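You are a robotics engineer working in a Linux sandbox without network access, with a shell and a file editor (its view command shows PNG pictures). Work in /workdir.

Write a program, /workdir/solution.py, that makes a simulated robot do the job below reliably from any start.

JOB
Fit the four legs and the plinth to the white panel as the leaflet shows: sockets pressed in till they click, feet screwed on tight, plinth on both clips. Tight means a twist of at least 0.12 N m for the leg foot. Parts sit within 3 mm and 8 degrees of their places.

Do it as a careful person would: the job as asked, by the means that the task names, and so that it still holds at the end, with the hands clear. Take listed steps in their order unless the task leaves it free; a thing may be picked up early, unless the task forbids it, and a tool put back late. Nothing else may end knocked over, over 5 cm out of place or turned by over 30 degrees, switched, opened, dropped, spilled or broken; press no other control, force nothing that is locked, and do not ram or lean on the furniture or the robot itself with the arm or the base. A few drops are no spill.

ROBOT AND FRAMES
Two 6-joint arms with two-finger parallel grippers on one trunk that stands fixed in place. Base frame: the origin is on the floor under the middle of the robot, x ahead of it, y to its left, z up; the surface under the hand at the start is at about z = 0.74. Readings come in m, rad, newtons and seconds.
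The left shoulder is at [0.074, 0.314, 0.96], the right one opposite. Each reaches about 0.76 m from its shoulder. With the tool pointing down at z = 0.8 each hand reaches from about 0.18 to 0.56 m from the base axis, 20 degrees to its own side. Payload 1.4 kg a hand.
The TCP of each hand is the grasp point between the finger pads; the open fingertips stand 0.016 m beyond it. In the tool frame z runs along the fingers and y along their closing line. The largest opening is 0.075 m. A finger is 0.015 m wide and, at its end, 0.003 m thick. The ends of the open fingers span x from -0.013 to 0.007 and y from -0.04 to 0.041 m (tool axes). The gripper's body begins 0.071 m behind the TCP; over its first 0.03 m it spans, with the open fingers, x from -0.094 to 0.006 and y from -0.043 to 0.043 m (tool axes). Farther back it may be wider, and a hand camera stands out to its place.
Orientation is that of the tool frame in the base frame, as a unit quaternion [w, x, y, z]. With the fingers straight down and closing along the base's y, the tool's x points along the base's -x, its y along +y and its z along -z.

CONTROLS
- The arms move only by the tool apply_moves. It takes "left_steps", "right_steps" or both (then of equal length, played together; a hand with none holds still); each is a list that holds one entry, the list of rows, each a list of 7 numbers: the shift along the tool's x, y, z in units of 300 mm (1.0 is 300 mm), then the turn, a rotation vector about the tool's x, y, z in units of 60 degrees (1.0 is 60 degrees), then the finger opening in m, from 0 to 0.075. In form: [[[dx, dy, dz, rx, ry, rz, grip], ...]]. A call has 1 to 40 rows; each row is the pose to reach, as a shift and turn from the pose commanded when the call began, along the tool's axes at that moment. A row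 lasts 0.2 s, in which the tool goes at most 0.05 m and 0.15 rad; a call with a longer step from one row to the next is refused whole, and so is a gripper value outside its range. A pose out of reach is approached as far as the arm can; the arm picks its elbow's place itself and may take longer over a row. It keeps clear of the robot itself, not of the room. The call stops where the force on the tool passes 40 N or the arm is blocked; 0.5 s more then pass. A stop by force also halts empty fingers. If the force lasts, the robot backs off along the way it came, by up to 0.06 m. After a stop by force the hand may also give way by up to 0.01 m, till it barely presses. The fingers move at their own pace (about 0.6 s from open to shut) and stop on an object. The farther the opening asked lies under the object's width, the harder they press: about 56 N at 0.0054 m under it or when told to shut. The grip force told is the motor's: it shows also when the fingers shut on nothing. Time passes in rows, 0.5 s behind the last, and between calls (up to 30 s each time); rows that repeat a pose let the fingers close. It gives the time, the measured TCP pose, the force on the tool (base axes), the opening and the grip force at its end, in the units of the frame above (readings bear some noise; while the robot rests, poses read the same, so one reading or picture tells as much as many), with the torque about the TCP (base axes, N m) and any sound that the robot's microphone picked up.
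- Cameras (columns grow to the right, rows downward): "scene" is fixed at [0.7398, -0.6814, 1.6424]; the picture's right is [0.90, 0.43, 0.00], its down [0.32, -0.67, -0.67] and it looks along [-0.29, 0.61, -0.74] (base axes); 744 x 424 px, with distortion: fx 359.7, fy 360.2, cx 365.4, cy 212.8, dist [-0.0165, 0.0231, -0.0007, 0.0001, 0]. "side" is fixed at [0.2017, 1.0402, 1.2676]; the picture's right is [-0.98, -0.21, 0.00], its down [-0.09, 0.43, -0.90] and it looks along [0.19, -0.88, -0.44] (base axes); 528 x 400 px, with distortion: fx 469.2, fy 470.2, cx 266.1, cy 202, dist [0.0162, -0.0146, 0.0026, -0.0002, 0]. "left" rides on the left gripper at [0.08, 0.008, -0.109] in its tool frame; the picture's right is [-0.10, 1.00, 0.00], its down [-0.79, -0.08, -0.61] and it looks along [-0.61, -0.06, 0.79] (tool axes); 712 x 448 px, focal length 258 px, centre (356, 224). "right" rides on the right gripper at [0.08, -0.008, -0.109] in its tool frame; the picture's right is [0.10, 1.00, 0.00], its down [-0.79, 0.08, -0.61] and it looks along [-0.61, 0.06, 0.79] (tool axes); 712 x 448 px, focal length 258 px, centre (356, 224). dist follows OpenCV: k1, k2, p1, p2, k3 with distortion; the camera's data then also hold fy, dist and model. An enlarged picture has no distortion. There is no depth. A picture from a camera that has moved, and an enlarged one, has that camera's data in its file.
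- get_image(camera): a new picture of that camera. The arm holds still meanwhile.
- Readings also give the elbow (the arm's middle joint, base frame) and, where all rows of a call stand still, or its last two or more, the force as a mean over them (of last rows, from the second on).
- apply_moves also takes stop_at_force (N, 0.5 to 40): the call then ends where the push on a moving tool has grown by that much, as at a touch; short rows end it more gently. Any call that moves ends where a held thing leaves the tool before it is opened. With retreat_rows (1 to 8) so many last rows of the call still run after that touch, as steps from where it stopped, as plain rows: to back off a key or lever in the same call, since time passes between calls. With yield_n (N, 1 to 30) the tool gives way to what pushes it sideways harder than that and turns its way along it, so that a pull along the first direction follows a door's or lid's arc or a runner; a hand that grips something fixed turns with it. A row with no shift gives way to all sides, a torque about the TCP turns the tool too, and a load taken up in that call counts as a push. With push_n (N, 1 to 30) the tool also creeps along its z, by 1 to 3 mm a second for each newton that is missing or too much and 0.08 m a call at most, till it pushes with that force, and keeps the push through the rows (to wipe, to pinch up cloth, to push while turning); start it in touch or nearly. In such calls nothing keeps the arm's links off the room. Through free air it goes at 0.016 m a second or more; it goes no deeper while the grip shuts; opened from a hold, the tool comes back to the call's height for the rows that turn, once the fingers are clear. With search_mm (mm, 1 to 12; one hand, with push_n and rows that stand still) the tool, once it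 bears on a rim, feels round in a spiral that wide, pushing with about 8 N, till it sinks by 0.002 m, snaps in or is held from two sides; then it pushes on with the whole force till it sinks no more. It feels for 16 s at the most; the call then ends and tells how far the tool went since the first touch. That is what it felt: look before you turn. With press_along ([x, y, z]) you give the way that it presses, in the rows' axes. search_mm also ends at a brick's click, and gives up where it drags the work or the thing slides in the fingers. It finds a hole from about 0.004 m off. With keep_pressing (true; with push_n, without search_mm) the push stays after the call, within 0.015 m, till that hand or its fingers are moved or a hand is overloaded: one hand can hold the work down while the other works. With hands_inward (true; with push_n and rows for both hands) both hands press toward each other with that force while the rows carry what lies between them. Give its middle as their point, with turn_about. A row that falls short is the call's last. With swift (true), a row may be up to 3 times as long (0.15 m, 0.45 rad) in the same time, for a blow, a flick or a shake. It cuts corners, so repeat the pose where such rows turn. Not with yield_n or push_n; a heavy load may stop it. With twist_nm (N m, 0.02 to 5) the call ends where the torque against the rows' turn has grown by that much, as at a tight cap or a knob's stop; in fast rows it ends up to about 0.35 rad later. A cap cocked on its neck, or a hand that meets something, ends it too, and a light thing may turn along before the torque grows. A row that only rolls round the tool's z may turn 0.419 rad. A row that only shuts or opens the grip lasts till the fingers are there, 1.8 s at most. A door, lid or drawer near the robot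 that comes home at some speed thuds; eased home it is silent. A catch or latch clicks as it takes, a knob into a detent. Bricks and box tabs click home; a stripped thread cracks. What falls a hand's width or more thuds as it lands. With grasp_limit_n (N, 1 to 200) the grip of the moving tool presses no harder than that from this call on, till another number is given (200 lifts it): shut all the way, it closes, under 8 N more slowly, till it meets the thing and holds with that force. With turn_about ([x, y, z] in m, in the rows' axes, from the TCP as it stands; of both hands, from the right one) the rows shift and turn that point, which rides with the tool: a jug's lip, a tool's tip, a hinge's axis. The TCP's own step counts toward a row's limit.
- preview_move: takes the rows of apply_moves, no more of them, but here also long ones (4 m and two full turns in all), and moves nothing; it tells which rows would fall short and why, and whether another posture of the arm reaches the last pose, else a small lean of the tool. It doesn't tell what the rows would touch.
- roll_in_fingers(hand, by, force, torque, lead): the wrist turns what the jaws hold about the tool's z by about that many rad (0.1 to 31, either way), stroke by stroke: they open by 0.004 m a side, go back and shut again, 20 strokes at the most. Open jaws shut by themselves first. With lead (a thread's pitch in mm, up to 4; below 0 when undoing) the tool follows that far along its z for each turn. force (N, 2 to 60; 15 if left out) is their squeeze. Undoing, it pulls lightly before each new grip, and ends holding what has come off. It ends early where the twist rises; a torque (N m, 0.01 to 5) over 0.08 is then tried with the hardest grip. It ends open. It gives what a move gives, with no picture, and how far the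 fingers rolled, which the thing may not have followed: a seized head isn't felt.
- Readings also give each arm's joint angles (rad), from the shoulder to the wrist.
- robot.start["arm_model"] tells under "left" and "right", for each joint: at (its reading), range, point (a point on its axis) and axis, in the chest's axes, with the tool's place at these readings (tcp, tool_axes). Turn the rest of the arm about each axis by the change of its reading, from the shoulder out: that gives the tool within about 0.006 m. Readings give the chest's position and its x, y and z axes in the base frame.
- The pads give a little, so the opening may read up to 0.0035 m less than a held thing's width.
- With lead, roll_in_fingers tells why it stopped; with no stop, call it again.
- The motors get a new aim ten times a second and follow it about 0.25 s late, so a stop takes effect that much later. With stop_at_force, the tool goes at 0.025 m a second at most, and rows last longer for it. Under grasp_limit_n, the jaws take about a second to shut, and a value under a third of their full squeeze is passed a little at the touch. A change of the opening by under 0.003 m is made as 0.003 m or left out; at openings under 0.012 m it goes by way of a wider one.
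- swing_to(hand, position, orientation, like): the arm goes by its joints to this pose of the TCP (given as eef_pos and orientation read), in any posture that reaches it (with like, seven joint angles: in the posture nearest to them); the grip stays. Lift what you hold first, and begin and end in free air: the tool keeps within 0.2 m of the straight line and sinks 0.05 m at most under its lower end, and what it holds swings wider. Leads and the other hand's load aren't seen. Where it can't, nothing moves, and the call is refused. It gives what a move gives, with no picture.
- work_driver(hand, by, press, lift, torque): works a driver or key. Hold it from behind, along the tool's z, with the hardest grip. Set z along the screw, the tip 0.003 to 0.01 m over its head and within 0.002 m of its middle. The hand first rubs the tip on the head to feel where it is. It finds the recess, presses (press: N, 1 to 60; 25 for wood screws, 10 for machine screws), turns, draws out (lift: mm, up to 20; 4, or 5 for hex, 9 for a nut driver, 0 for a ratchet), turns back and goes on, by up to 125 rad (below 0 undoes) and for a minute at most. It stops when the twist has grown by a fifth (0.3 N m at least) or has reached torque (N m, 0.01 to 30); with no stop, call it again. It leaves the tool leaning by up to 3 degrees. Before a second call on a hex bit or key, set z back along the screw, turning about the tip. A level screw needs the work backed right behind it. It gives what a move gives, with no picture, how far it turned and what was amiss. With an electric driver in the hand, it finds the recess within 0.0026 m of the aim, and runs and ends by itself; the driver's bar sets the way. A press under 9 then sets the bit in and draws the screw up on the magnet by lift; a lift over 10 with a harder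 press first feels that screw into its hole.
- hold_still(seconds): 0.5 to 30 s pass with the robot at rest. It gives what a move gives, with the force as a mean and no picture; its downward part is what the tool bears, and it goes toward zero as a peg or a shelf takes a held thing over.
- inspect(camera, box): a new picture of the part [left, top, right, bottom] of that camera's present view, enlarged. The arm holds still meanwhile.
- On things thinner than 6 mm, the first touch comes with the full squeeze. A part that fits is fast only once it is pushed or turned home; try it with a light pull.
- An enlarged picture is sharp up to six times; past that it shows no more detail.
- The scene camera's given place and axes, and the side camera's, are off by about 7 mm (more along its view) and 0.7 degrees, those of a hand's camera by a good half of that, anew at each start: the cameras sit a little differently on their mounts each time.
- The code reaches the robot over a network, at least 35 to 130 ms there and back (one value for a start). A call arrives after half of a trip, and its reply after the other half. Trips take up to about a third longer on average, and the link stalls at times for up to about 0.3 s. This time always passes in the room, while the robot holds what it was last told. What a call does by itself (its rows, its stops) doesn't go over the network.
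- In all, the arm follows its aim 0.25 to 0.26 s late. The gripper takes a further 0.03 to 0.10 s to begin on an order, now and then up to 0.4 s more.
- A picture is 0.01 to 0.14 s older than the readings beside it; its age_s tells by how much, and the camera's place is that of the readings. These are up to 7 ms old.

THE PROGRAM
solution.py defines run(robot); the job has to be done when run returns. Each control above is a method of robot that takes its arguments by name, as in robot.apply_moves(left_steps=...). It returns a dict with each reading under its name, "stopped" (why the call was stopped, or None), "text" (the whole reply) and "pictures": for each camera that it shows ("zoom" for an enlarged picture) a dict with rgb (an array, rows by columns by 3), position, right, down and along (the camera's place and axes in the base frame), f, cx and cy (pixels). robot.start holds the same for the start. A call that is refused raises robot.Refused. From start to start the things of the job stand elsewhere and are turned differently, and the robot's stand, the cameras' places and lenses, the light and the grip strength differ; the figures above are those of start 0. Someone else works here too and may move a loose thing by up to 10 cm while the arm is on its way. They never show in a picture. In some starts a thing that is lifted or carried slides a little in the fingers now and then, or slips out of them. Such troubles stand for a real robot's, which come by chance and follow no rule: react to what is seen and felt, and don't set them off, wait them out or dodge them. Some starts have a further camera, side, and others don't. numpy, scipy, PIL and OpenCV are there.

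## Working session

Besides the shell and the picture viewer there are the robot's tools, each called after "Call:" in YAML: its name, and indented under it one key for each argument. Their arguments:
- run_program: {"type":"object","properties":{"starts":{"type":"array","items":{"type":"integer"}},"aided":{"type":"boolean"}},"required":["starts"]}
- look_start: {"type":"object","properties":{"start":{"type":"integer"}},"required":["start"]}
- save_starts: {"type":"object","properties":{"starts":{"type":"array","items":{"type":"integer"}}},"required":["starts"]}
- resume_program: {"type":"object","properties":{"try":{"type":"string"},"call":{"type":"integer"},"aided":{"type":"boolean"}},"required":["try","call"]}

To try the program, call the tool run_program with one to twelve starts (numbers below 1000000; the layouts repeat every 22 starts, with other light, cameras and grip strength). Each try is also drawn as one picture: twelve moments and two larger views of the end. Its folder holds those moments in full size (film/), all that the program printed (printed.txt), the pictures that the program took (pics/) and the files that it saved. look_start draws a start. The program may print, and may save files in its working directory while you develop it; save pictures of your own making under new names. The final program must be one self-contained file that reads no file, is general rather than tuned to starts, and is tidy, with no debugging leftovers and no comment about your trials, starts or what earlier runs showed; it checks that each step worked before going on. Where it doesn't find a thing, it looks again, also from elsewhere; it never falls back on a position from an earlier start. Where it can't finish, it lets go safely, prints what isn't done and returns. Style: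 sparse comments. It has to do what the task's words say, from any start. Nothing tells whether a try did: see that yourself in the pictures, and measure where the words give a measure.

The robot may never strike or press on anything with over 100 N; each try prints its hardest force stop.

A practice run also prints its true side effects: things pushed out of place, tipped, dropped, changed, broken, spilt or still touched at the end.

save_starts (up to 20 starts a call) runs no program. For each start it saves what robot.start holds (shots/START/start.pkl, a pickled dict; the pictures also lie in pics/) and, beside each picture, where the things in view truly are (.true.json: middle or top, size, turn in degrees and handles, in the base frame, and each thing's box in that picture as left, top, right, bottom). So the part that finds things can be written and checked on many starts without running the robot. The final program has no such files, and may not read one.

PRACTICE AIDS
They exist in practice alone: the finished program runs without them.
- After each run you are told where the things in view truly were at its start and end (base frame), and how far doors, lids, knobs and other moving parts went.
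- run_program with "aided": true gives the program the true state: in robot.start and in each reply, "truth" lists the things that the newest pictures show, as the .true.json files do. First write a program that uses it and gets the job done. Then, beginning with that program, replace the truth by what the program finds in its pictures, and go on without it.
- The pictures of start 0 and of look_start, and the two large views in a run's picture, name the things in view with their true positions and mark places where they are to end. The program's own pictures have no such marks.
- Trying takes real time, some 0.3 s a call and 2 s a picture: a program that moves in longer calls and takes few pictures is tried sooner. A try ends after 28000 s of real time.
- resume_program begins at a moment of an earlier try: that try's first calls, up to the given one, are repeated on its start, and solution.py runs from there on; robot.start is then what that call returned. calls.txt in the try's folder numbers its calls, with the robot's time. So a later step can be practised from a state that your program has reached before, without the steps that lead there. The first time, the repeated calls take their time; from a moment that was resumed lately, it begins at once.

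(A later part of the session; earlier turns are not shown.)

```bash
cd /workdir/dev; sed -n 1,260p p8_job.py
```

```text
# ---------------------------------------------------------------- the table

PANEL_VIEWS = [(0, 18, 0.46), (45, 18, 0.4), (35, 40, 0.4), (0, 45, 0.47), (-35, 40, 0.4), (-50, 18, 0.4),
               (-80, 18, 0.36), (0, 10, 0.34), (80, 18, 0.36)]
TABLE_VIEWS = [(0.56, 0.1, 0), (0.34, 0.2, -20), (0.58, 0.28, 25), (0.3, 0.36, 0), (0.58, 0.42, -25),
               (0.3, 0.54, 20), (0.5, 0.56, 25), (0.42, 0.64, -20)]
COUNTS = {"socket": 4, "tube": 4, "clip": 2, "foot": 4, "plinth": 1}
SOCKET_LOW = -9.5
TUBE_LOW = SOCKET_LOW + SOCKET_FLOOR
# For each part: what it goes onto, its height over the panel when home, how far it slides there (mm).
SEATS = {"socket": ("panel", SOCKET_LOW, -SOCKET_LOW),
         "tube": ("socket", TUBE_LOW, SOCKET_TOP - SOCKET_FLOOR),
         "clip": ("tube", SOCKET_LOW + SOCKET_TOP, TUBE_TOP + SOCKET_FLOOR - SOCKET_TOP),
         "foot": ("tube", TUBE_LOW + TUBE_TOP - STEM, STEM)}
THREAD, PLINTH_BACK = 0.012, 0.1006
LYING = {"socket": 103, "tube": 90, "foot": 61}


class Bench:
    """What is known of the table, and the ways to move over it."""

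    def __init__(self, robot):
        self.arms = [Arm(robot, "left"), Arm(robot, "right")]
        self.panel, self.table, self.things = None, None, []
        self.legs = {hole: {} for hole in HOLES}
        self.surveys, self.tried, self.failed = 0, [], []

    def other(self, arm):
        return self.arms[arm is self.arms[0]]

    def home(self, kind, hole=None, over=0.0):
        place = PLINTH_BACK * X if kind == "plinth" else np.r_[hole, SEATS[kind][1]] * MM
        return self.panel.T @ pose(place + over * Z)

    def bodies(self, *but):
        return [body for body in self.things if body not in but]

    def near(self, body):
        return [other for other in self.bodies(body) if other.kind not in ("rest", "leaflet", "unseen")
                and norm(other.middle - body.middle) < other.radius + body.radius + 0.17]

    def fitted(self):
        return [body for body in self.things if body.fitted]

    def unfitted(self):
        return [body for body in self.bodies(self.panel) if not body.fitted] + FIXTURES

    def wanted(self, kind):
        return COUNTS[kind] - sum(body.kind == kind for body in self.fitted())

    def loose(self, kind):
        parts = [body for body in self.things if body.kind == kind and not body.fitted]
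        return sorted(parts, key=lambda part: -part.found)[:self.wanted(kind)]

    def around(self, arm, *but):
        other = self.other(arm)
        return self.bodies(arm.held, *but) + FIXTURES + as_obstacle(other, other.q, other.width)

    def travel(self, arm, q, grip=None):
        arm.take_aim()
        arm.follow(route(arm, q, self.around(arm)), 0.7 if arm.held else 1.0, grip)

    def park(self, arm):
        q = np.array([arm.sign * 0.75, -0.45, 0.25, -0.45, 0, 0])
        if abs(arm.q - q).max() > 0.1:
            self.travel(arm, q)

    # Looking.

    def view(self, arm, target, aside, tilt, distance, *bodies):
        """A picture of the target, enlarged round the bodies if some are given; None if the arm can't get there."""
        q = lookout(arm, target, aside, tilt, distance, self.around(arm))
        if q is None:
            return None
        self.travel(arm, q, WIDEST)
        return self.close_up(arm, *bodies) if bodies else arm.look()

    def close_up(self, arm, *bodies):
        points = np.vstack([apply(body.T, body.points) for body in bodies])
        return arm.look(np.vstack([points + 0.012 * way for way in (X, -X, Y, -Y)]))

    def calibrate(self, arm):
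        """Learns the arm's reading errors from views of the bare panel; gives those views."""
        views, movable, arm.sightings = [], self.panel is None, []
        for aside, tilt, distance in PANEL_VIEWS * 2:
            target = np.array([0.44, 0, PANEL_TOP]) if self.panel is None else self.panel.T[:3, 3]
            view = self.view(arm, target, aside, tilt, distance)
            if view is None:
                continue
            known = len(arm.sightings)
            if not (known and sight_panel(arm, view, self.panel.T, known < 4)
                    or sight_panel(arm, view, spot_panel(view), True)):
                continue
            if self.panel is None:
                found = view.T @ arm.sightings[0][1]
                self.panel = Body("panel", pose([*found[:2, 3], PANEL_TOP], turn(Z * turn_of(found)[2])))
            arm.calibrate(self.panel, movable)
            views.append(view)
            if len(views) == len(PANEL_VIEWS):
                break
        if len(views) < 5:
            raise Trouble("the panel is not to be seen")
        for view in views:
            T = arm.truly(view.q)
            view.T, view.hidden = T @ arm.true_mount(), arm.own_bodies(T)
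        return views

    def look_round(self):
        """Views of the whole table from both hands, from other angles each time."""
        views, swing = [], (1, -1, 0.3)[self.surveys % 3]
        for arm in self.arms:
            self.park(self.other(arm))
            if self.table is None:
                views += self.calibrate(arm)
            else:
                views += [self.view(arm, self.panel.T[:3, 3], aside, 18, 0.42) for aside in (-35, 35)]
            views += [self.view(arm, np.array([x, arm.sign * y, TABLE]), arm.sign * aside * swing, 10, 0.42)
                      for x, y, aside in TABLE_VIEWS]
        self.park(self.arms[1])
        self.surveys += 1
        if self.table is None:
            self.table = self.panel.T.copy()
        return [view for view in views if view]

    def shift_panel(self, T):
        """Takes note that the panel, with all that is fitted to it, lies at T."""
        change = pose([*T[:2, 3], PANEL_TOP], turn(Z * turn_of(T)[2])) @ inv(self.panel.T)
        for body in self.fitted() + [self.panel]:
            body.T = change @ body.T

    def find_panel(self, views):
        """Finds the panel again in views of it."""
        fits = [(0.38, None)]
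        for view in [None] + views[:3]:
            seen = Body("panel", self.panel.T if view is None else spot_panel(view))
            for reaches in ((25, 18, 12, 8), (8, 5, 3, 2, 1.5)):
                legs = [Body(part.kind, seen.T @ inv(self.panel.T) @ part.T) for part in self.fitted()]
                found, count, _ = refine(seen, views, [20, 20, 1, 0.3, 0.3, 5], legs + self.loose("plinth"), reaches, 1.0, 7 * MM)
            log("panel", "%.2f" % found, count, (gap(self.panel.T, seen.T) * 1e3).round(1))
            fits.append((found * (count > 60), seen.T))
            if fits[-1][0] > 0.6:
                break
        T = max(fits, key=lambda fit: fit[0])[1]
        if T is None:
            raise Trouble("the panel is not to be seen")
        self.shift_panel(T)

    def on_table(self, body):
        x, y, z = apply(inv(self.table), body.middle)
        return -0.22 < x < 0.4 and abs(y) < 0.635

    def take_stock(self):
        """Finds all that stands on the table."""
        self.things = self.bodies(UNSEEN) + [UNSEEN]
        views = []
        for _ in range(2):
            views += self.look_round()
            survey = Survey(views)
            if self.surveys > 1:
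                self.find_panel([views[i] for i in survey.best_for(self.panel)])
                self.check_legs(survey)
            fixed, ground = self.fitted(), [self.panel]
            ground += [body for body in self.things if "block" in body.kind] or survey.blocks()
            plinth = survey.plinth(ground[:1] + fixed) if self.wanted("plinth") else None
            boards = [plinth] if plinth else []
            boards += [body for body in self.things if body.kind == "rest"] or [Body("rest", body.T) for body in boards]
            parts = [part for part in survey.parts(ground, fixed + boards[:bool(plinth)]) if self.on_table(part)]
            self.things = ground + fixed + boards + parts + survey.leaflet(self.panel) + [UNSEEN]
            log("stock", [(p.kind, round(float(p.found), 2), p.middle.round(3).tolist(), round(lean(p.T) / DEG)) for p in parts], plinth and plinth.middle)
            if all(len(self.loose(kind)) == self.wanted(kind) for kind in COUNTS):
                break
        self.things.remove(UNSEEN)

    def seated(self, survey, kind, hole):
        """A part of this kind that the survey shows in its seat; None if there is none."""
        others = [body for body in self.fitted() if body is not self.legs[hole].get(kind)] + [self.panel]
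        for over, heading in itertools.product((0, THREAD) if kind == "foot" else (0,), range(0, 360, 360 - 340 * (kind == "clip"))):
            home = self.home(kind, hole, over)
            part = Body(kind, home @ pose(R=turn(Z * heading * DEG)))
            found = survey.fitted(part, others, [3, 3, 3, 3, 3, 10], (5, 3, 1.5))
            log("seated", kind, hole, heading, "%.2f" % found) if found > 0.3 or kind != "clip" else 0
            if found > 0.55 and norm(gap(home, part.T)[:3]) < 0.005 and lean(part.T) < 7 * DEG:
                return part
        return None

    def check_legs(self, survey):
        """Strikes off the fitted parts that are gone, and takes over those that have dropped into their seats."""
        for (hole, leg), (kind, (under, _, _)) in itertools.product(self.legs.items(), SEATS.items()):
            possible = (under == "panel" or under in leg) and (kind != "clip" or hole in FAR)
            if kind not in leg:
                if part := possible and self.seated(survey, kind, hole):
                    leg[kind], part.fitted = part, True
                    self.things.append(part)
            elif not possible or kind != "clip" and np.subtract(*survey.overlap(leg[kind], [self.panel])) < 0:
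                log("gone", kind, hole)
                self.things.remove(leg.pop(kind))

    def relook(self, arm, part):
        """Fits the part to a close view of it from where the hand is."""
        seen, view = Body(part.kind, part.T), self.close_up(arm, part)
        other = self.other(arm)
        view.hidden += as_obstacle(other, other.q, other.width)
        spreads = [4, 4, 1.5, 0.5, 0.5, 2] if part.fitted else [4, 4, 2, 4, 4, 5]
        found, count, _ = refine(seen, [view], hinged(seen, pose(seen.middle), spreads), self.near(part),
                                 (7, 5, 3, 1.5, 1), vague=FAINT * (part.kind in ("foot", "plinth")))
        log("relook", part.kind, "%.2f" % found, count, (gap(part.T, seen.T) * 1e3).round(1))
        show(view, [seen], self.near(part), "relook")
        if found < 0.4 or count < 25:
            raise Lost(f"the {part.kind} is not where it was")
        part.T = seen.T

    def sight_leg(self, arm, part):
        """Finds how the leg that the part belongs to leans in its socket, if the hand's camera shows it."""
        leg = next(leg for leg in self.legs.values() if part in leg.values())
        tube, parts = leg["tube"], [leg[kind] for kind in ("tube", "foot") if kind in leg]
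        seen = Body("leg", tube.T, [solid.lifted(one.T[2, 3] - tube.T[2, 3]) for one in parts for solid in one.solids])
        view = self.close_up(arm, seen)
        others = [body for body in self.near(tube) if body not in parts]
        found, count, _ = refine(seen, [view], hinged(seen, seen.T, [2.5, 2.5, 1.5, 2.5, 2.5, 0.1]), others,
                                 (12, 8, 5, 3, 1.5, 1), vague=FAINT)
        log("sight leg %.2f" % found, count, (gap(tube.T, seen.T) * 1e3).round(1))
        show(view, [Body("leg", seen.T, seen.solids)], others, "leg")
        if found > 0.45 and count > 25:
            for one in parts[::-1]:
                one.T = seen.T @ pose((one.T[2, 3] - tube.T[2, 3]) * Z, inv(tube.T)[:3, :3] @ one.T[:3, :3])

    def measure(self, arm, part, stands, spreads, guesses=()):
        """Fits the part to views from the hand, each of which is first set right by the panel and its sockets."""
        other, views = self.other(arm), []
        holes = [hole for hole in HOLES if self.legs[hole].get("socket", part) is not part]
        sockets = [self.legs[hole]["socket"] for hole in holes]
        frame = Body("panel", self.panel.T, SHAPES["panel"][:2] + [
            Round(SOCKET_LOW + low, SOCKET_LOW + high, radius, BLACK, at=hole) for hole in holes
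            for low, high, radius in ((PEG, SOCKET_FLOOR, 27.9), (SOCKET_FLOOR, SOCKET_TOP, 21.45))])
        others = [body for body in self.near(self.panel) if body not in sockets + [part]]
        nearby = [socket for socket in sockets if part.distance(socket.middle) < 0.06]
        for heading, tilt, distance in stands:
            aside = (turn_of(self.panel.T)[2] - bearing(arm, part.middle)) / DEG - arm.sign * heading
            whole = self.view(arm, part.middle, aside, tilt, distance)
            if whole is None:
                continue
            close, frame.T = self.close_up(arm, part, *nearby), self.panel.T
            for view in (whole, close):
                view.hidden += as_obstacle(other, other.q, other.width)
            found, count, _ = refine(frame, [whole, close], [3, 3, 2, 0.4, 0.4, 0.5], others + [part], (6, 4, 2.5, 1.5, 1))
            log("  anchor %.2f" % found, count, (gap(self.panel.T, frame.T) * 1e3).round(1))
            if found > 0.4 and count > 40:
                close.T = self.panel.T @ inv(frame.T) @ close.T
                views.append(close)
        others += sockets + [self.panel]
        reaches, vague = ((14, 10, 7, 5, 3, 1.5, 1), FAINT) if part.kind == "plinth" else ((5, 3, 1.5, 1), 0.0)

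        def fit(T):
            body = Body(part.kind, T)
            return *refine(body, views, hinged(body, T, spreads), others, reaches, 0.2, vague=vague)[:2], body

        fits = [fit(T) for T in (part.T, *guesses)]
        for _ in range(3):
```

```bash
cd /workdir/dev; sed -n 260,500p p8_job.py
```

```text
        for _ in range(3):
            found, count, seen = max(fits, key=lambda one: one[0] * one[1])
            fits.append(fit(seen.T))
        log("measure", part.kind, "%.2f" % found, count, (gap(part.T, seen.T) * 1e3).round(1), "first %.2f %d" % fits[0][:2])
        for view in views: show(view, [seen, frame.__class__("panel", self.panel.T, frame.solids)], [body for body in others if body not in sockets + [self.panel]], "measure")
        if found < 0.4 or count < 25:
            raise Trouble(f"the {part.kind} is not to be seen")
        part.T = seen.T

    # Planning.

    def doubts(self, arm, tools):
        """What to take off the ratings of tool poses like those that have failed."""
        return 0.8 * sum((norm(tools[..., :3, 3] - T[:3, 3]) < 0.03) & ((tools[..., :3, :3] * T[:3, :3]).sum((-2, -1)) > 2.9)
                         for culprit, T in self.failed if culprit is arm)

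    def options(self, kind, T, rises, *but, reserve=0.0):
        """Ratings by arm, grasp and heading for a part at T."""
        tools, widths = grasps(kind)
        return np.array([ratings(arm, T @ tools, widths, self.bodies(*but) + FIXTURES, rises, reserve)
                         - self.doubts(arm, T @ tools) for arm in self.arms])

    def grounded(self, part):
        """The part's pose, raised if it was measured to reach into the table or the panel."""
        floor = PANEL_TOP if self.panel.distance(np.r_[part.middle[:2], PANEL_TOP - 0.009]) < 0 else TABLE
        return nudged(part.T, np.clip(floor - apply(part.T, part.points)[:, 2].min(), 0, 0.006) * Z)

    def grip_rating(self, part, shift=0 * Z):
        return self.options(part.kind, nudged(self.grounded(part), shift), (0.035,), part).max()

    def spots(self, part):
        """A few free places to set the part down: between the arms, and near to each."""
        local = square_grid(np.arange(-0.155, 0.16, 0.02), np.arange(-0.54, 0.55, 0.02)).reshape(-1, 3)
        need = 0.035 if lean(part.T) < 0.8 else part.radius + 0.01
        out = (abs(local[:, :2]) - [0.135, 0.15]).max(1)
        holes = norm(local[:, None, :2] - np.array(HOLES) * MM).min(1)
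        points = apply(self.panel.T, local - np.outer(out > 0, Z) * (PANEL_TOP - TABLE))
        room = np.min([body.distance(points + 0.01 * Z) for body in self.bodies(part, self.panel)], 0)
        free = (abs(out) > need - 0.008) & (holes > 0.035) & (room > need + 0.012)
        free &= apply(inv(self.table), points)[:, 0] - need > -0.195
        points, cramped = points[free], np.maximum(0.1 - room[free], 0)
        reach = np.array([norm((points - arm.base)[:, :2]) for arm in self.arms])
        chosen = []
        for cost, most in ((reach.max(0), 5), (abs(reach[0] - 0.37), 2), (abs(reach[1] - 0.37), 2)):
            cost = cost + 1.5 * cramped + 0.1 * norm(points - part.middle)
            for _ in range(most):
                apart = np.all([norm(points - spot) > 0.05 for spot in chosen + [Z * 9]], 0)
                if apart.any():
                    chosen.append(points[apart][cost[apart].argmin()])
        return chosen

    def stopovers(self, part):
        """Poses in which the part can be left to be gripped anew."""
        poses = [resting(part.kind, 0, heading * DEG) for heading in range(0, 360, 30 if part.kind == "clip" else 360)]
        if lean(part.T) > 0.8 and part.kind != "clip":
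            poses += [resting(part.kind, LYING[part.kind] * DEG, heading * DEG) for heading in range(0, 360, 45)]
        return [nudged(T, spot) for spot in self.spots(part) for T in poses]

    def plan(self, kind, end):
        """The part to take, the arm, the grasp and its width, and where to set the part down first (None if nowhere)."""
        parts = self.loose(kind)
        if not parts:
            raise Lost(f"no {kind} is to be seen")
        for leeway in (0, 0.005):
            starts = [self.options(kind, nudged(self.grounded(part), leeway * Z), (0.035,), part) for part in parts]
            if np.isfinite(np.max(starts)):
                break
        best = (-np.inf,)

        def consider(part, start, target, value, stop):
            nonlocal best
            both = np.minimum(start.max(2), target) + 0.1 * (start.max(2) + target)
            side, k = np.unravel_index(both.argmax(), both.shape)
            if value(both.max()) > best[0]:
                best = value(both.max()), part, self.arms[side], k, start[side, k].argmax(), stop

        for part, start in zip(parts, starts):
            consider(part, start, end, lambda first: first, None)
        if best[0] < 2.3:
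            part, start = max(zip(parts, starts), key=lambda pair: pair[1].max() - lean(pair[0].T))
            stops = self.stopovers(part)
            mids = np.array([self.options(kind, T, (0.035,), part).max(2) for T in stops])
            last = np.minimum(mids, end).max((1, 2))
            onward = np.maximum(last, [np.minimum(np.minimum(mids, mid).max((1, 2)), last).max() - 1 for mid in mids])
            for T, mid, rest in zip(stops, mids, onward):
                consider(part, start, mid, lambda first: min(first, 1.2 * rest) + 0.1 * first - 1.5, T)
        if not np.isfinite(best[0]):
            raise Trouble(f"no {kind} can be brought to its place")
        _, part, arm, k, heading, stop = best
        log("plan", kind, "value %.2f" % best[0], arm.side, part.middle, "lean %.0f" % (lean(part.T) / DEG), "tilt %.0f" % (np.arccos(-grasps(kind)[0][k, 0, 2, 2]) / DEG), None if stop is None else stop[:3, 3])
        return part, arm, grasps(kind)[0][k, heading], grasps(kind)[1][k], stop

    def turned(self, arm, poses, rises, span=0):
        """That one of the poses of the held part which suits the arm best, turned about its axis if it is round."""
        headings = range(0, 360, 360 if arm.held.kind in ("clip", "plinth") else 10)
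        poses = np.array([[T @ pose(R=turn(Z * heading * DEG)) for heading in headings] for T in poses])
        for leeway in (0, 0.005, 0.012):
            tools = backed(poses @ inv(arm.hold), 0, leeway)
            rating = ratings(arm, tools, arm.span, self.bodies(arm.held) + FIXTURES, rises)
            rating = ndimage.minimum_filter1d(rating, 2 * span + 1, mode="wrap")
            if rating.size == 1 or np.isfinite(rating.max()):
                return poses[np.unravel_index(rating.argmax(), rating.shape)]
        raise Trouble(f"the {arm.held.kind} can't be brought there as it is held")

    # Taking and setting down.

    def opening(self, arm, part, T, width, approach):
        """The widest opening for the way to this grasp that leaves the fingers enough room."""
        q = arm.joints(np.array([backed(T, *way) for way in ((0, 0), *approach)]))
        openings = np.minimum(width + AJAR + np.array([0.014, 0.007, 0]), WIDEST)
        room = np.array([clearance(*arm_cloud(arm, q, opening), self.around(arm, part), 0.011).min() for opening in openings])
        return openings[(room > room[-1] - 0.5 * MM).argmax()]

    def take(self, arm, part, tool, width, approach=APPROACH, limit=FULL_GRIP):
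        """Takes hold of the part with the tool at this pose in the part's frame."""
        T = part.T @ tool
        self.tried = [(arm, T)]
        self.travel(arm, arm.joints(backed(T, *approach[1])), self.opening(arm, part, T, width, approach))
        if not part.fitted:
            self.relook(arm, part)
        elif part.kind in ("tube", "foot"):
            self.sight_leg(arm, part)
        else:
            with contextlib.suppress(Lost):
                self.relook(arm, part)
        T, arm.span, arm.way_out = part.T @ tool, width, approach
        arm.glide(backed(T, *approach[0]), 0.5)
        arm.correct(backed(T, *approach[0]), [0.007, 0.003, 0.007])
        arm.glide(T, 0.25)
        if norm(gap(T, arm.T)[:3]) > 0.013:
            raise Trouble(f"the fingers don't get round the {part.kind}")
        arm.correct(T, [0.004, 0.003, 0.006], 2)
        log("grasp miss", (gap(T, arm.T) * 1e3).round(1), "open %.3f" % arm.width)
        arm.work_fingers(0.0, limit)
        log("  width", arm.width, width)
        if not -0.005 < arm.width - width < 0.003:
            raise Lost(f"the fingers missed the {part.kind}")
        arm.held, arm.hold = part, inv(tool)

    def check_hold(self, arm, *ahead):
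        """Measures how the part lies in the fingers; gives the picture, which also shows the bodies ahead."""
        part, hand = arm.held, arm.T
        if arm.width < arm.span - 0.012:
            arm.held = None
            raise Slipped(f"the {part.kind} slipped out of the fingers")
        part.T = held = hand @ arm.hold
        down = hand[2, 1] * hand[:3, 1] - Z
        slides = [nudged(held, drop * down) for drop in np.arange(0, GRIPS[part.kind][3] + 1, 8) * MM]
        view = self.close_up(arm, part, Body(part.kind, slides[-1]), *ahead)
        others, vague = self.near(part), SHADED if part.kind == "clip" else FAINT
        rough, fine = ([6, 2, 6, 2, 10, 3], (6, 3)), ([3, 1, 3, 2, 4, 3], (2, 1, 0.6, 0.5))
        fits = [(-15, held)]
        for k, change in enumerate(np.random.default_rng(0).normal(size=(48, 6)) * [4 * MM, 0, 4 * MM, 0.035, 0.1, 0.05]):
            change = change * np.repeat([k > 0, k % 2], 3)
            part.T = hand @ pose(change[:3], turn(change[3:])) @ inv(hand) @ slides[k // 4 % len(slides) * (k % 4 > 1)]
            for spreads, reaches in (rough, fine)[k % 3 == 2:]:
                refine(part, [view], hinged(part, hand, spreads), others, reaches, step=1.5 * MM, vague=vague)
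            fits.append((support(part, view, others, vague) - norm(gap(held, part.T) * np.repeat([500, 80], 3)), part.T))
        score, part.T = max(fits, key=lambda fit: fit[0])
        log("hold", "%.0f %.0f" % (fits[1][0], score), (gap(held, part.T) * 1e3).round(1))
        arm.hold = inv(hand) @ part.T
        show(view, [part], self.near(part), "hold", (hand, held))
        return view

    def let_go(self, arm):
        """Opens the fingers and draws the hand back the way it came."""
        if arm.held and not arm.held.fitted:
            arm.held.T = arm.T @ arm.hold
        arm.held, arm.load = None, 0.0
        arm.work_fingers(min(max(arm.span, arm.width - 0.01) + AJAR, WIDEST))
        T, stations, arm.way_out = arm.T, arm.way_out, ()
        for station, speed in zip(stations, (0.3, 0.5)):
            if slack(arm.joints(backed(T, *station))) > -0.05:
                arm.glide(backed(T, *station), speed)

    def set_down(self, arm, *poses):
        part, T = arm.held, self.turned(arm, poses, (0.035,))
        self.travel(arm, arm.joints(nudged(T, 0.035 * Z) @ inv(arm.hold)))
        self.check_hold(arm)
        arm.glide(nudged(T, 0.006 * Z) @ inv(arm.hold), 0.3)
        arm.lower(T[2, 3] - 0.003)
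        log("set down", (arm.tip - T[:3, 3]) * 1e3)
        self.let_go(arm)

    def plan_rake(self, clip):
        """The hand, its pose with the shut fingers in the ring, and the shift that makes the clip easier to grip."""
        T, bodies = self.grounded(clip), self.bodies(clip) + FIXTURES
        ring_middle, best, plan = apply(T, CLIP_TOP / 2 * MM * Z), max(self.grip_rating(clip) + 1, 0), None
        for arm, aside, length in itertools.product(self.arms, range(-50, 51, 25), (0.03, 0.05, 0.07)):
            heading = bearing(arm, ring_middle)
            shift = -length * turn(Z * (heading + aside * DEG)) @ X
            swept = np.array([apply(nudged(T, t * shift), clip.points) for t in (0.5, 1)])
            if abs(T[2, 2]) > 0.9 and clearance(swept, 0.0, bodies, 0.01, False).min() > 0.006:
                tools = np.array([[pose(ring_middle, pointing(heading, tilt * DEG) @ turn(Z * roll * DEG)) @ pose(-0.018 * Z)]
                                  for tilt in (20, 35, 42, 48, 55) for roll in (-90, 0, 90)])
                rating = np.minimum(*(ratings(arm, at, -0.016, bodies, (0.035,)) for at in (tools, pose(shift) @ tools)))
                value = min(rating.max(), self.grip_rating(clip, shift)) + 0.1 * rating.max() - 3 * length
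                if value > best:
                    best, plan = value, (arm, tools[rating.argmax(), 0], shift)
        log("rake", "%.2f" % best, plan and (plan[0].side, "tilt %.0f" % (np.arccos(-plan[1][2, 2]) / DEG), plan[2]))
        return plan

    def rake(self, clip, arm, T, shift):
        self.park(self.other(arm))
        self.park(arm)
        arm.work_fingers(0.0)
        self.travel(arm, arm.joints(backed(T, *APPROACH[1])))
        planned = clip.middle
        self.relook(arm, clip)
        T = nudged(T, clip.middle - planned)
        for back in (0.03, 0):
            arm.glide(backed(T, back), 0.25)
            arm.correct(backed(T, back), 0.004)
        T, clip.T = nudged(T, shift + 0.005 * unit(shift)), nudged(clip.T, shift)
        arm.glide(T, 0.15)
        log("raked", (gap(T, arm.T) * 1e3).round(1), arm.force)
        arm.glide(backed(T, 0, 0.035), 0.25)
        arm.glide(backed(T, *APPROACH[1]))
        self.relook(arm, clip)
        self.park(arm)

    def fetch(self, kind, end):
        """Gets a part of this kind into a hand that can bring it to its place, by way of stopovers if need be."""
        for _ in range(6):
            clips = self.loose(kind) if kind == "clip" else []
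            if clips and max(map(self.grip_rating, clips)) < 0.5 and (way := self.plan_rake(clips[0])):
                self.rake(clips[0], *way)
                continue
            part, arm, tool, width, stop = self.plan(kind, end)
            self.park(self.other(arm))
            self.take(arm, part, tool, width)
            arm.rise(0.035)
            self.check_hold(arm)
            if stop is None:
                return arm
            self.set_down(arm, stop)
            self.relook(arm, part)
        raise Trouble(f"the {kind} can't be gripped as it has to be")
```

```bash
cd /workdir/dev; cat p4_arm.py
```

```text
# ---------------------------------------------------------------- one arm

# For each joint: the lead that beats its friction, its play (rad), and the flex that the readings miss (rad per N m).
FRICTION = np.array([3, 13, 13, 8, 8, 7]) * 1e-3
PLAY = np.array([2.4, 1.2, 0.6, 0.3, 0.8, 0.7]) * 1e-3
FLEX = np.array([0, 1, 1.5, 6.5, 22, 0]) * 1e-3
# Spread of the other reading errors: joint zeros, shift of the tool, tilt of the shoulder, camera shift and turn.
READING_ERRORS = np.array([20, 20, 20, 60, 50, 50, 30, 30, 10, 6, 8, 4, 4, 4, 10, 10, 10]) * 1e-3
SHOULDER_TILT = -0.02
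WIDEST, FULL_GRIP = 0.075, 200


def camera_pose(picture):
    axes = np.array([picture["right"], picture["down"], picture["along"]]).T
    return pose(picture["position"], Rotation.from_matrix(axes).as_matrix())


class Arm:
    """Moves one arm in true room coordinates and takes pictures with its camera."""

    def __init__(self, robot, side):
        self.robot, self.side, self.sign = robot, side, 1 if side == "left" else -1
        self.base = np.array([0.06, 0.3 * self.sign, 0.96])
        self.errors, self.sightings = np.zeros(len(READING_ERRORS)), []
        self.q, self.way, self.aim, self.urge = None, np.zeros(6), None, np.zeros(6)
        self.lag = {1: FRICTION.copy(), -1: -FRICTION}
        self.held, self.hold, self.grip, self.limit = None, pose(), WIDEST, FULL_GRIP
        self.span, self.way_out, self.load, self.borne = 0.0, (), 0.0, np.zeros(6)
        self.note(robot.start)
        self.lens = robot.get_image(camera=side)["pictures"][side]
        camera, tool = camera_pose(self.lens), chain(self.base, self.q)[0]
        self.mount = pose([0.08, 0.008 * self.sign, -0.1095], (inv(tool) @ camera)[:3, :3])
        self.skew = (tool @ self.mount)[:3, 3] - camera[:3, 3]

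    def note(self, reply):
        self.reply, self.width = reply, reply[self.side + "_gripper_width"]
        self.force, self.twist = np.array(reply[self.side + "_contact_force"]), reply[self.side + "_torque"][2]
        R = Rotation.from_quat(np.roll(reply[self.side + "_orientation"], -1)).as_matrix()
        q = np.delete(reply[self.side + "_joint angles"], 2) - np.array([0, 0, 1, 1, 1, 0]) * np.pi / 2
        self.arrive(q * [-self.sign, 1, 1, 1, self.sign, self.sign], pose(reply[self.side + "_eef_pos"], R), 0.4, 0.8)

    def arrive(self, q, T, q_spread, turn_spread):
        """Takes note of the joint angles that best agree with q and the tool pose T (spreads in mrad)."""
        tool, places, axes = chain(self.base, q)
        weights = q_spread / np.repeat([0.1, turn_spread], 3)
        J = weights[:, None] * jacobian(tool, places, axes)
        q = q + np.linalg.solve(J.T @ J + np.eye(6), J.T @ (weights * gap(tool, T)))
        if self.q is not None:
            self.way = np.clip(self.way + (q - self.q) / PLAY, -1, 1)
        self.q = q

    # The true hand differs from the readings; a few pictures of the panel tell how.

    def shoulder(self, errors):
        return pose(self.base, turn([errors[9], errors[10] + SHOULDER_TILT, 0]))

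    def misread(self, q, errors):
        """What the readings q miss: by zeros and flex, and by the shift of the tool, which grows as the elbow straightens."""
        frames = chain(0 * Z, q)
        J = jacobian(*frames)
        shift = np.broadcast_to(np.r_[errors[6:9], 0, 0, 0], q.shape)[..., None]
        shift = J.swapaxes(-1, -2) @ np.linalg.solve(J @ J.swapaxes(-1, -2) + 1e-4 * np.eye(6), shift)
        return errors[:6] + FLEX * own_weight(*frames), shift[..., 0]

    def frames(self, q, errors=None):
        """The true tool poses, joint places and joint axes."""
        errors = self.errors if errors is None else errors
        (T, places, axes), shoulder = chain(0 * Z, q + sum(self.misread(q, errors))), self.shoulder(errors)
        return shoulder @ T, apply(shoulder, places), axes @ shoulder[:3, :3].T

    def truly(self, q, errors=None):
        return self.frames(q, errors)[0]

    def joints(self, T):
        """The readings at which the tool truly is at the poses T; NaN out of reach."""
        every = joints_for(0 * Z, inv(self.shoulder(self.errors)) @ T).reshape(-1, 6)
        near = slack(every) > -0.4
        q = goal = every[near]
        for _ in range(3):
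            plain, shift = self.misread(q, self.errors)
            wanted, k = (goal - plain)[:, 2] - STRAIGHT, shift[:, 2] * (q[:, 2] - STRAIGHT)
            bend = (wanted + np.sqrt(np.maximum(wanted ** 2 - 4 * k, 0))) / 2
            q = goal - plain - shift + np.outer(shift[:, 2] - k / np.maximum(bend, 0.05), FOLDING)
        every[near], every[~near] = np.where((wanted ** 2 > 4 * k)[:, None], q, np.nan), np.nan
        return every.reshape(T.shape[:-2] + (6,))

    def bend(self, q):
        """How far the elbow is from the end of the arm's true reach."""
        bend, shift = q[..., 2] - STRAIGHT, self.errors[6] * np.cos(q[..., 0]) + self.errors[7] * np.sin(q[..., 0])
        return bend - abs(shift) / 0.129 / np.maximum(bend, 0.05)

    def true_mount(self, errors=None):
        errors = self.errors if errors is None else errors
        return nudged(self.mount, errors[11:14], errors[14:17])

    @property
    def links(self):
        """The joint angles with the play of the gears and the flex under the load."""
        return self.q - PLAY * self.way - FLEX * self.borne / (FLEX + 1 / STIFFNESS)

    @property
    def T(self):
        return self.truly(self.links)

    def calibrate(self, panel, movable):
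        """Fits the reading errors to the sightings of the panel, and its place too if it is movable."""
        q, seen, root = (np.array(v) for v in zip(*self.sightings))
        # Straight ahead of the shoulder and near the table, the tool's place is read about right.
        ahead = pose(self.base + [0.24, 0, -0.16], DOWN)
        q = np.vstack([q, joints_for(self.base, ahead)])

        def placed(x):
            return nudged(panel.T, x[-3:] * [1, 1, 0], Z * x[-1]) if movable else panel.T

        def misses(x):
            errors = x[:-3] * READING_ERRORS
            T, P = self.truly(q, errors), placed(x)
            found = T[:-1] @ self.true_mount(errors) @ seen
            miss = np.c_[found[:, :3, 3] - P[:3, 3], turn_of(found[:, :3, :3] @ P[:3, :3].T)]
            miss = (root @ miss[..., None]).ravel()
            return np.r_[miss / (1 + miss ** 2 / 9) ** 0.25, x, (T[-1] - ahead)[:3, 3] / (2 * MM)]

        x = least_squares(misses, np.r_[self.errors / READING_ERRORS, 0, 0, 0], method="lm").x
        self.errors, panel.T = x[:-3] * READING_ERRORS, placed(x)

    # Pictures.

    def own_bodies(self, T):
        return [Body("hand", T, fingers(self.width, 1.5)), Body("hand", T, HOUSING)]

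    def look(self, points=None):
        """A picture from the hand, enlarged round the points if some are given."""
        if points is None:
            picture = self.robot.get_image(camera=self.side)["pictures"][self.side]
        else:
            whole = View(self.lens, self.T @ self.true_mount())
            pixels = whole.project(points)[0]
            low, high = np.clip([pixels.min(0), pixels.max(0)], 0, whole.size)
            half = whole.size * np.clip(((high - low) / whole.size).max(), 1 / 6, 1) / 2
            middle = np.clip((low + high) / 2, half, whole.size - half)
            frame = [int(round(v)) for v in (*(middle - half), *(middle + half))]
            picture = self.robot.inspect(camera=self.side, box=frame)["pictures"]["zoom"]
        self.arrive(self.q, nudged(camera_pose(picture), self.skew) @ inv(self.mount), 2, 0.2)
        view = View(picture, self.T @ self.true_mount(), self.own_bodies(self.T))
        view.q, view.width = self.links, self.width
        return view

    # Motion.

    def call(self, name, **arguments):
        try:
            self.note(getattr(self.robot, name)(**arguments))
        except self.robot.Refused as refusal:
            raise Refusal(f"{name} was refused: {refusal}") from None
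        if self.held and any(line.startswith("heard") and "snap" in line for line in self.reply["text"].splitlines()):
            self.held.clicked = True
        stopped = self.reply["stopped"] or ("fell short" if " short" in self.reply["text"] else "")
        if stopped:
            self.aim = None
        if "left the tool" in stopped:
            self.held, self.load, self.borne = None, 0.0, np.zeros(6)
            raise Slipped("a part slipped out of the fingers")
        return stopped

    def take_aim(self):
        """Commands an absolute pose, so that the rows that follow start from a known one."""
        aim = self.q + self.borne if self.aim is None else self.aim
        T = chain(self.base, aim)[0]
        with contextlib.suppress(Refusal):
            self.call("swing_to", hand=self.side, position=T[:3, 3].tolist(), like=self.reply[self.side + "_joint angles"],
                      orientation=np.roll(Rotation.from_matrix(T[:3, :3]).as_quat(), 1).tolist())
        self.aim = aim

    def command(self, aims, grip=None, **options):
        """Sends one row for each set of joint angles; tells why the arm stopped early, if it did."""
        if self.aim is None:
            self.take_aim()
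        self.grip = self.grip if grip is None else grip
        aims = np.array(aims)
        for step in np.diff([self.aim, *aims], axis=0):
            self.urge = np.where(abs(step) > 0.0005, np.sign(step), self.urge)
        while len(aims):
            steps = inv(chain(self.base, self.aim)[0]) @ chain(self.base, aims[:40])[0]
            turns = turn_of(steps)
            n = max(1, int(np.cumprod(norm(turns) < 1.5).sum()))
            rows = np.c_[steps[:n, :3, 3] / 0.3, turns[:n] / (60 * DEG), np.full(n, self.grip)]
            stopped = self.call("apply_moves", **{self.side + "_steps": [rows.tolist()]}, **options)
            if stopped:
                return stopped
            self.aim, aims = aims[n - 1], aims[n:]
        return ""

    def paced(self, path, speed):
        """Rows along a path of joint angles that start and end gently."""
        path = np.array(path)
        dense = np.vstack([np.linspace(a, b, 12, endpoint=False) for a, b in zip(path, path[1:])] + [path[-1:]])
        T = chain(self.base, dense)[0]
        shifts = norm(np.diff(T[:, :3, 3], axis=0))
        turns = norm(turn_of(T[1:, :3, :3] @ T[:-1, :3, :3].transpose(0, 2, 1)))
        length = np.r_[0, np.cumsum(np.maximum(shifts / 0.042, turns / 0.125) / speed + 1e-9)]
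        n = int(np.ceil(length[-1] + 0.8)) if length[-1] > 0.5 else 1
        strides = np.r_[0.6, np.ones(n - 2), 0.6] if n > 1 else np.ones(1)
        at = np.cumsum(strides) / strides.sum() * length[-1]
        return np.array([np.interp(at, length, joint) for joint in dense.T]).T

    def friction(self, way):
        """How far the command leads joints that move this way."""
        return np.where(way > 0, self.lag[1], self.lag[-1]) + 0.1 * abs(self.borne) * way

    def follow(self, path, speed=1.0, grip=None, push=None):
        """Leads the joints along a path, with the command far enough ahead to beat their friction.

        With push, the tip pushes with that force on the way, and eases off at the end.
        """
        if self.aim is None:
            self.take_aim()
        start, stuck, way = self.q, self.links, self.way
        aims, lead = [self.aim], self.aim - stuck - PLAY * way - self.borne
        for q in self.paced([stuck, *path], speed * 0.9):
            moves = abs(q - stuck) > 0.002
            way, stuck = np.where(moves, np.sign(q - stuck), way), np.where(moves, q, stuck)
            lead = np.where(moves, self.friction(way), lead)
            aim = stuck + PLAY * way + lead
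            aims.append(aim + self.strain(q, 0 * Z if push is None else push))
        self.borne = self.strain(stuck, 0 * Z)
        if push is not None:
            aims.append(aim + self.borne)
        self.send(aims[1:], grip)
        if not self.load and not (self.held and self.held.fitted):
            for sign, lag in self.lag.items():
                lag += ((way == sign) & (sign * (self.q - start) > 0.05)) * 0.2 * np.clip(
                    self.aim - self.q - lag, -0.008, 0.008)

    def split(self, aims):
        """Rows from the present command through the aims, short enough to be accepted."""
        rows = []
        for a, b in zip([self.aim, *aims], aims):
            step = gap(*chain(self.base, [a, b])[0])
            rows += list(np.linspace(a, b, int(max(norm(step[:3]) / 0.047, norm(step[3:]) / 0.135)) + 2)[1:])
        return rows

    def send(self, aims, grip=None):
        if stopped := self.command(self.split(aims), grip):
            raise Trouble(f"the {self.side} arm was stopped: {stopped}")

    def line(self, T, start=None):
        """Joint angles along the straight way to T."""
        start = self.T if start is None else start
        n = int(norm(gap(start, T) * np.repeat([1, 0.2], 3)) / 0.02) + 1
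        return self.joints(np.array([between(start, T, (i + 1) / n) for i in range(n)]))

    def glide(self, T, speed=0.5, push=None):
        path = self.line(T)
        if slack(path).min() < -0.06:
            raise Trouble("a pose is out of reach")
        self.follow(path, speed, push=push)

    def inch(self, step):
        """Moves the joints by small steps; for those that turn back, the command first crosses most of the friction."""
        if self.aim is None:
            self.take_aim()
        way = np.sign(step) * (abs(step) > 0.0012)
        across = np.where(way == self.urge, 0.05, 0.7) * (self.friction(way) - self.friction(-way))
        self.send(np.linspace(self.aim, self.aim + step * abs(way) + across + PLAY * (way - self.way) * abs(way), 3)[1:])

    def correct(self, T, within, tries=3):
        """Takes out what friction has left of the way to T, till the miss along each of its axes is within bounds."""
        for _ in range(tries):
            miss, step = gap(self.T, T), self.joints(T) - self.links
            log("  correct", (miss * 1e3).round(1), (step * 1e3).round(1))
            if (abs(miss[:3] @ T[:3, :3]) < within).all() and norm(miss[3:]) < 8 * np.max(within) or not abs(step).max() < 0.15:
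                break
            self.inch(step)

    def work_fingers(self, grip, limit=FULL_GRIP):
        if self.aim is None:
            self.take_aim()
        options, self.limit = {} if limit == self.limit else {"grasp_limit_n": limit}, limit
        self.command([self.aim] * 2, grip, **options)

    # Fine work with the end of the held part.

    @property
    def tip(self):
        return (self.T @ self.hold)[:3, 3]

    def rates(self, q=None):
        """How the tip shifts and turns with each joint."""
        T, places, axes = self.frames(self.q if q is None else q)
        return jacobian(T @ self.hold, places, axes)

    def strain(self, q, force):
        """How far the command must lead each joint to carry the load and push with the force."""
        J = self.rates(q)[:3]
        return force @ J / STIFFNESS + self.load * J[2] * (FLEX + 1 / STIFFNESS)

    def weigh(self):
        """Corrects the load by how far the joints hang behind their command."""
        rate = self.rates()[2] / STIFFNESS
        behind = self.aim - self.q - self.friction(self.urge)
        self.load = np.clip(rate @ behind / (rate @ rate), 2, 10)
        self.borne = self.strain(self.q, 0 * Z)
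        log("weigh %.2f" % self.load, ((behind - rate * self.load) * 1e3).round(1), self.urge)

    def unload(self):
        """Hands the load over to what the part stands on."""
        borne, self.load, self.borne = self.borne, 0.0, np.zeros(6)
        self.send(np.linspace(self.aim, self.aim - borne, 5)[1:])

    def trim(self, T, axes=()):
        """Turns the joints whose steps are the finest, till the shoulder alone would lower the tip onto T.

        The held part is also set straight about the given axes of T.
        """
        rows = block_diag(np.eye(3), 0.1 * T[:3, list(axes)].T)
        free = [1, 3, 4, 0, 5][:len(rows)]
        for _ in range(7):
            J, miss, step = rows @ self.rates(), rows @ gap(self.T @ self.hold, T), np.zeros(6)
            left = miss - J[:, 1] * miss[2] / J[2, 1]
            log("trim", left * 1e3, miss[2] * 1e3)
            if norm(left) < (0.5 + 0.15 * len(axes)) * MM:
                break
            step[free] = np.linalg.solve(J[:, free], miss)
            self.inch(np.clip(step, -0.05, 0.05) * (np.arange(6) != 1))

    def lower(self, level, pushes=0):
        """Brings the tip to the level by the shoulder alone; each of the pushes adds about a newton if it stays short."""
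        shoulder = np.eye(6)[1] / self.rates()[2, 1]
        self.follow([self.links + shoulder * (level - self.tip[2])], 0.2)
        for _ in range(pushes):
            if self.tip[2] > level + 0.003:
                self.inch(-0.003 * shoulder)

    def rise(self, by):
        """Lifts the tip straight up as far as the arm reaches well, and the rest of the way from the shoulder."""
        level, path = self.tip[2] + by, self.line(nudged(self.T, by * Z))
        good = np.cumprod((slack(path) > -0.06) & (self.bend(path) > 0.15)) > 0
        if good.any():
            self.follow(path[good], 0.2)
        if not good.all():
            self.lower(level)

    def bear(self, T, force, rows=3):
        """Commands the held part to T, and so much farther that its tip pushes with the force; tells of a stop."""
        if self.aim is None:
            self.take_aim()
        goal = self.joints(T @ inv(self.hold))
        lead = self.strain(self.q, force)
        step = goal - self.links + lead - self.strain(self.q, 0 * Z)
        aim = goal + PLAY * self.way + lead + (abs(step) > 0.002) * self.friction(np.sign(step)) * [1, 1, 1, 0.5, 0.5, 0.5]
        if slack(aim) < -0.15:
            raise Trouble("the arm can't press there")
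        self.borne = self.strain(self.q, 0 * Z)
        return self.command(self.split(np.linspace(self.aim, aim, rows + 1)[1:]))

    def ease(self):
        """Stops pushing."""
        if self.aim is not None:
            self.command(self.split(np.linspace(self.aim, self.links + PLAY * self.way + self.borne, 4)[1:]))
```

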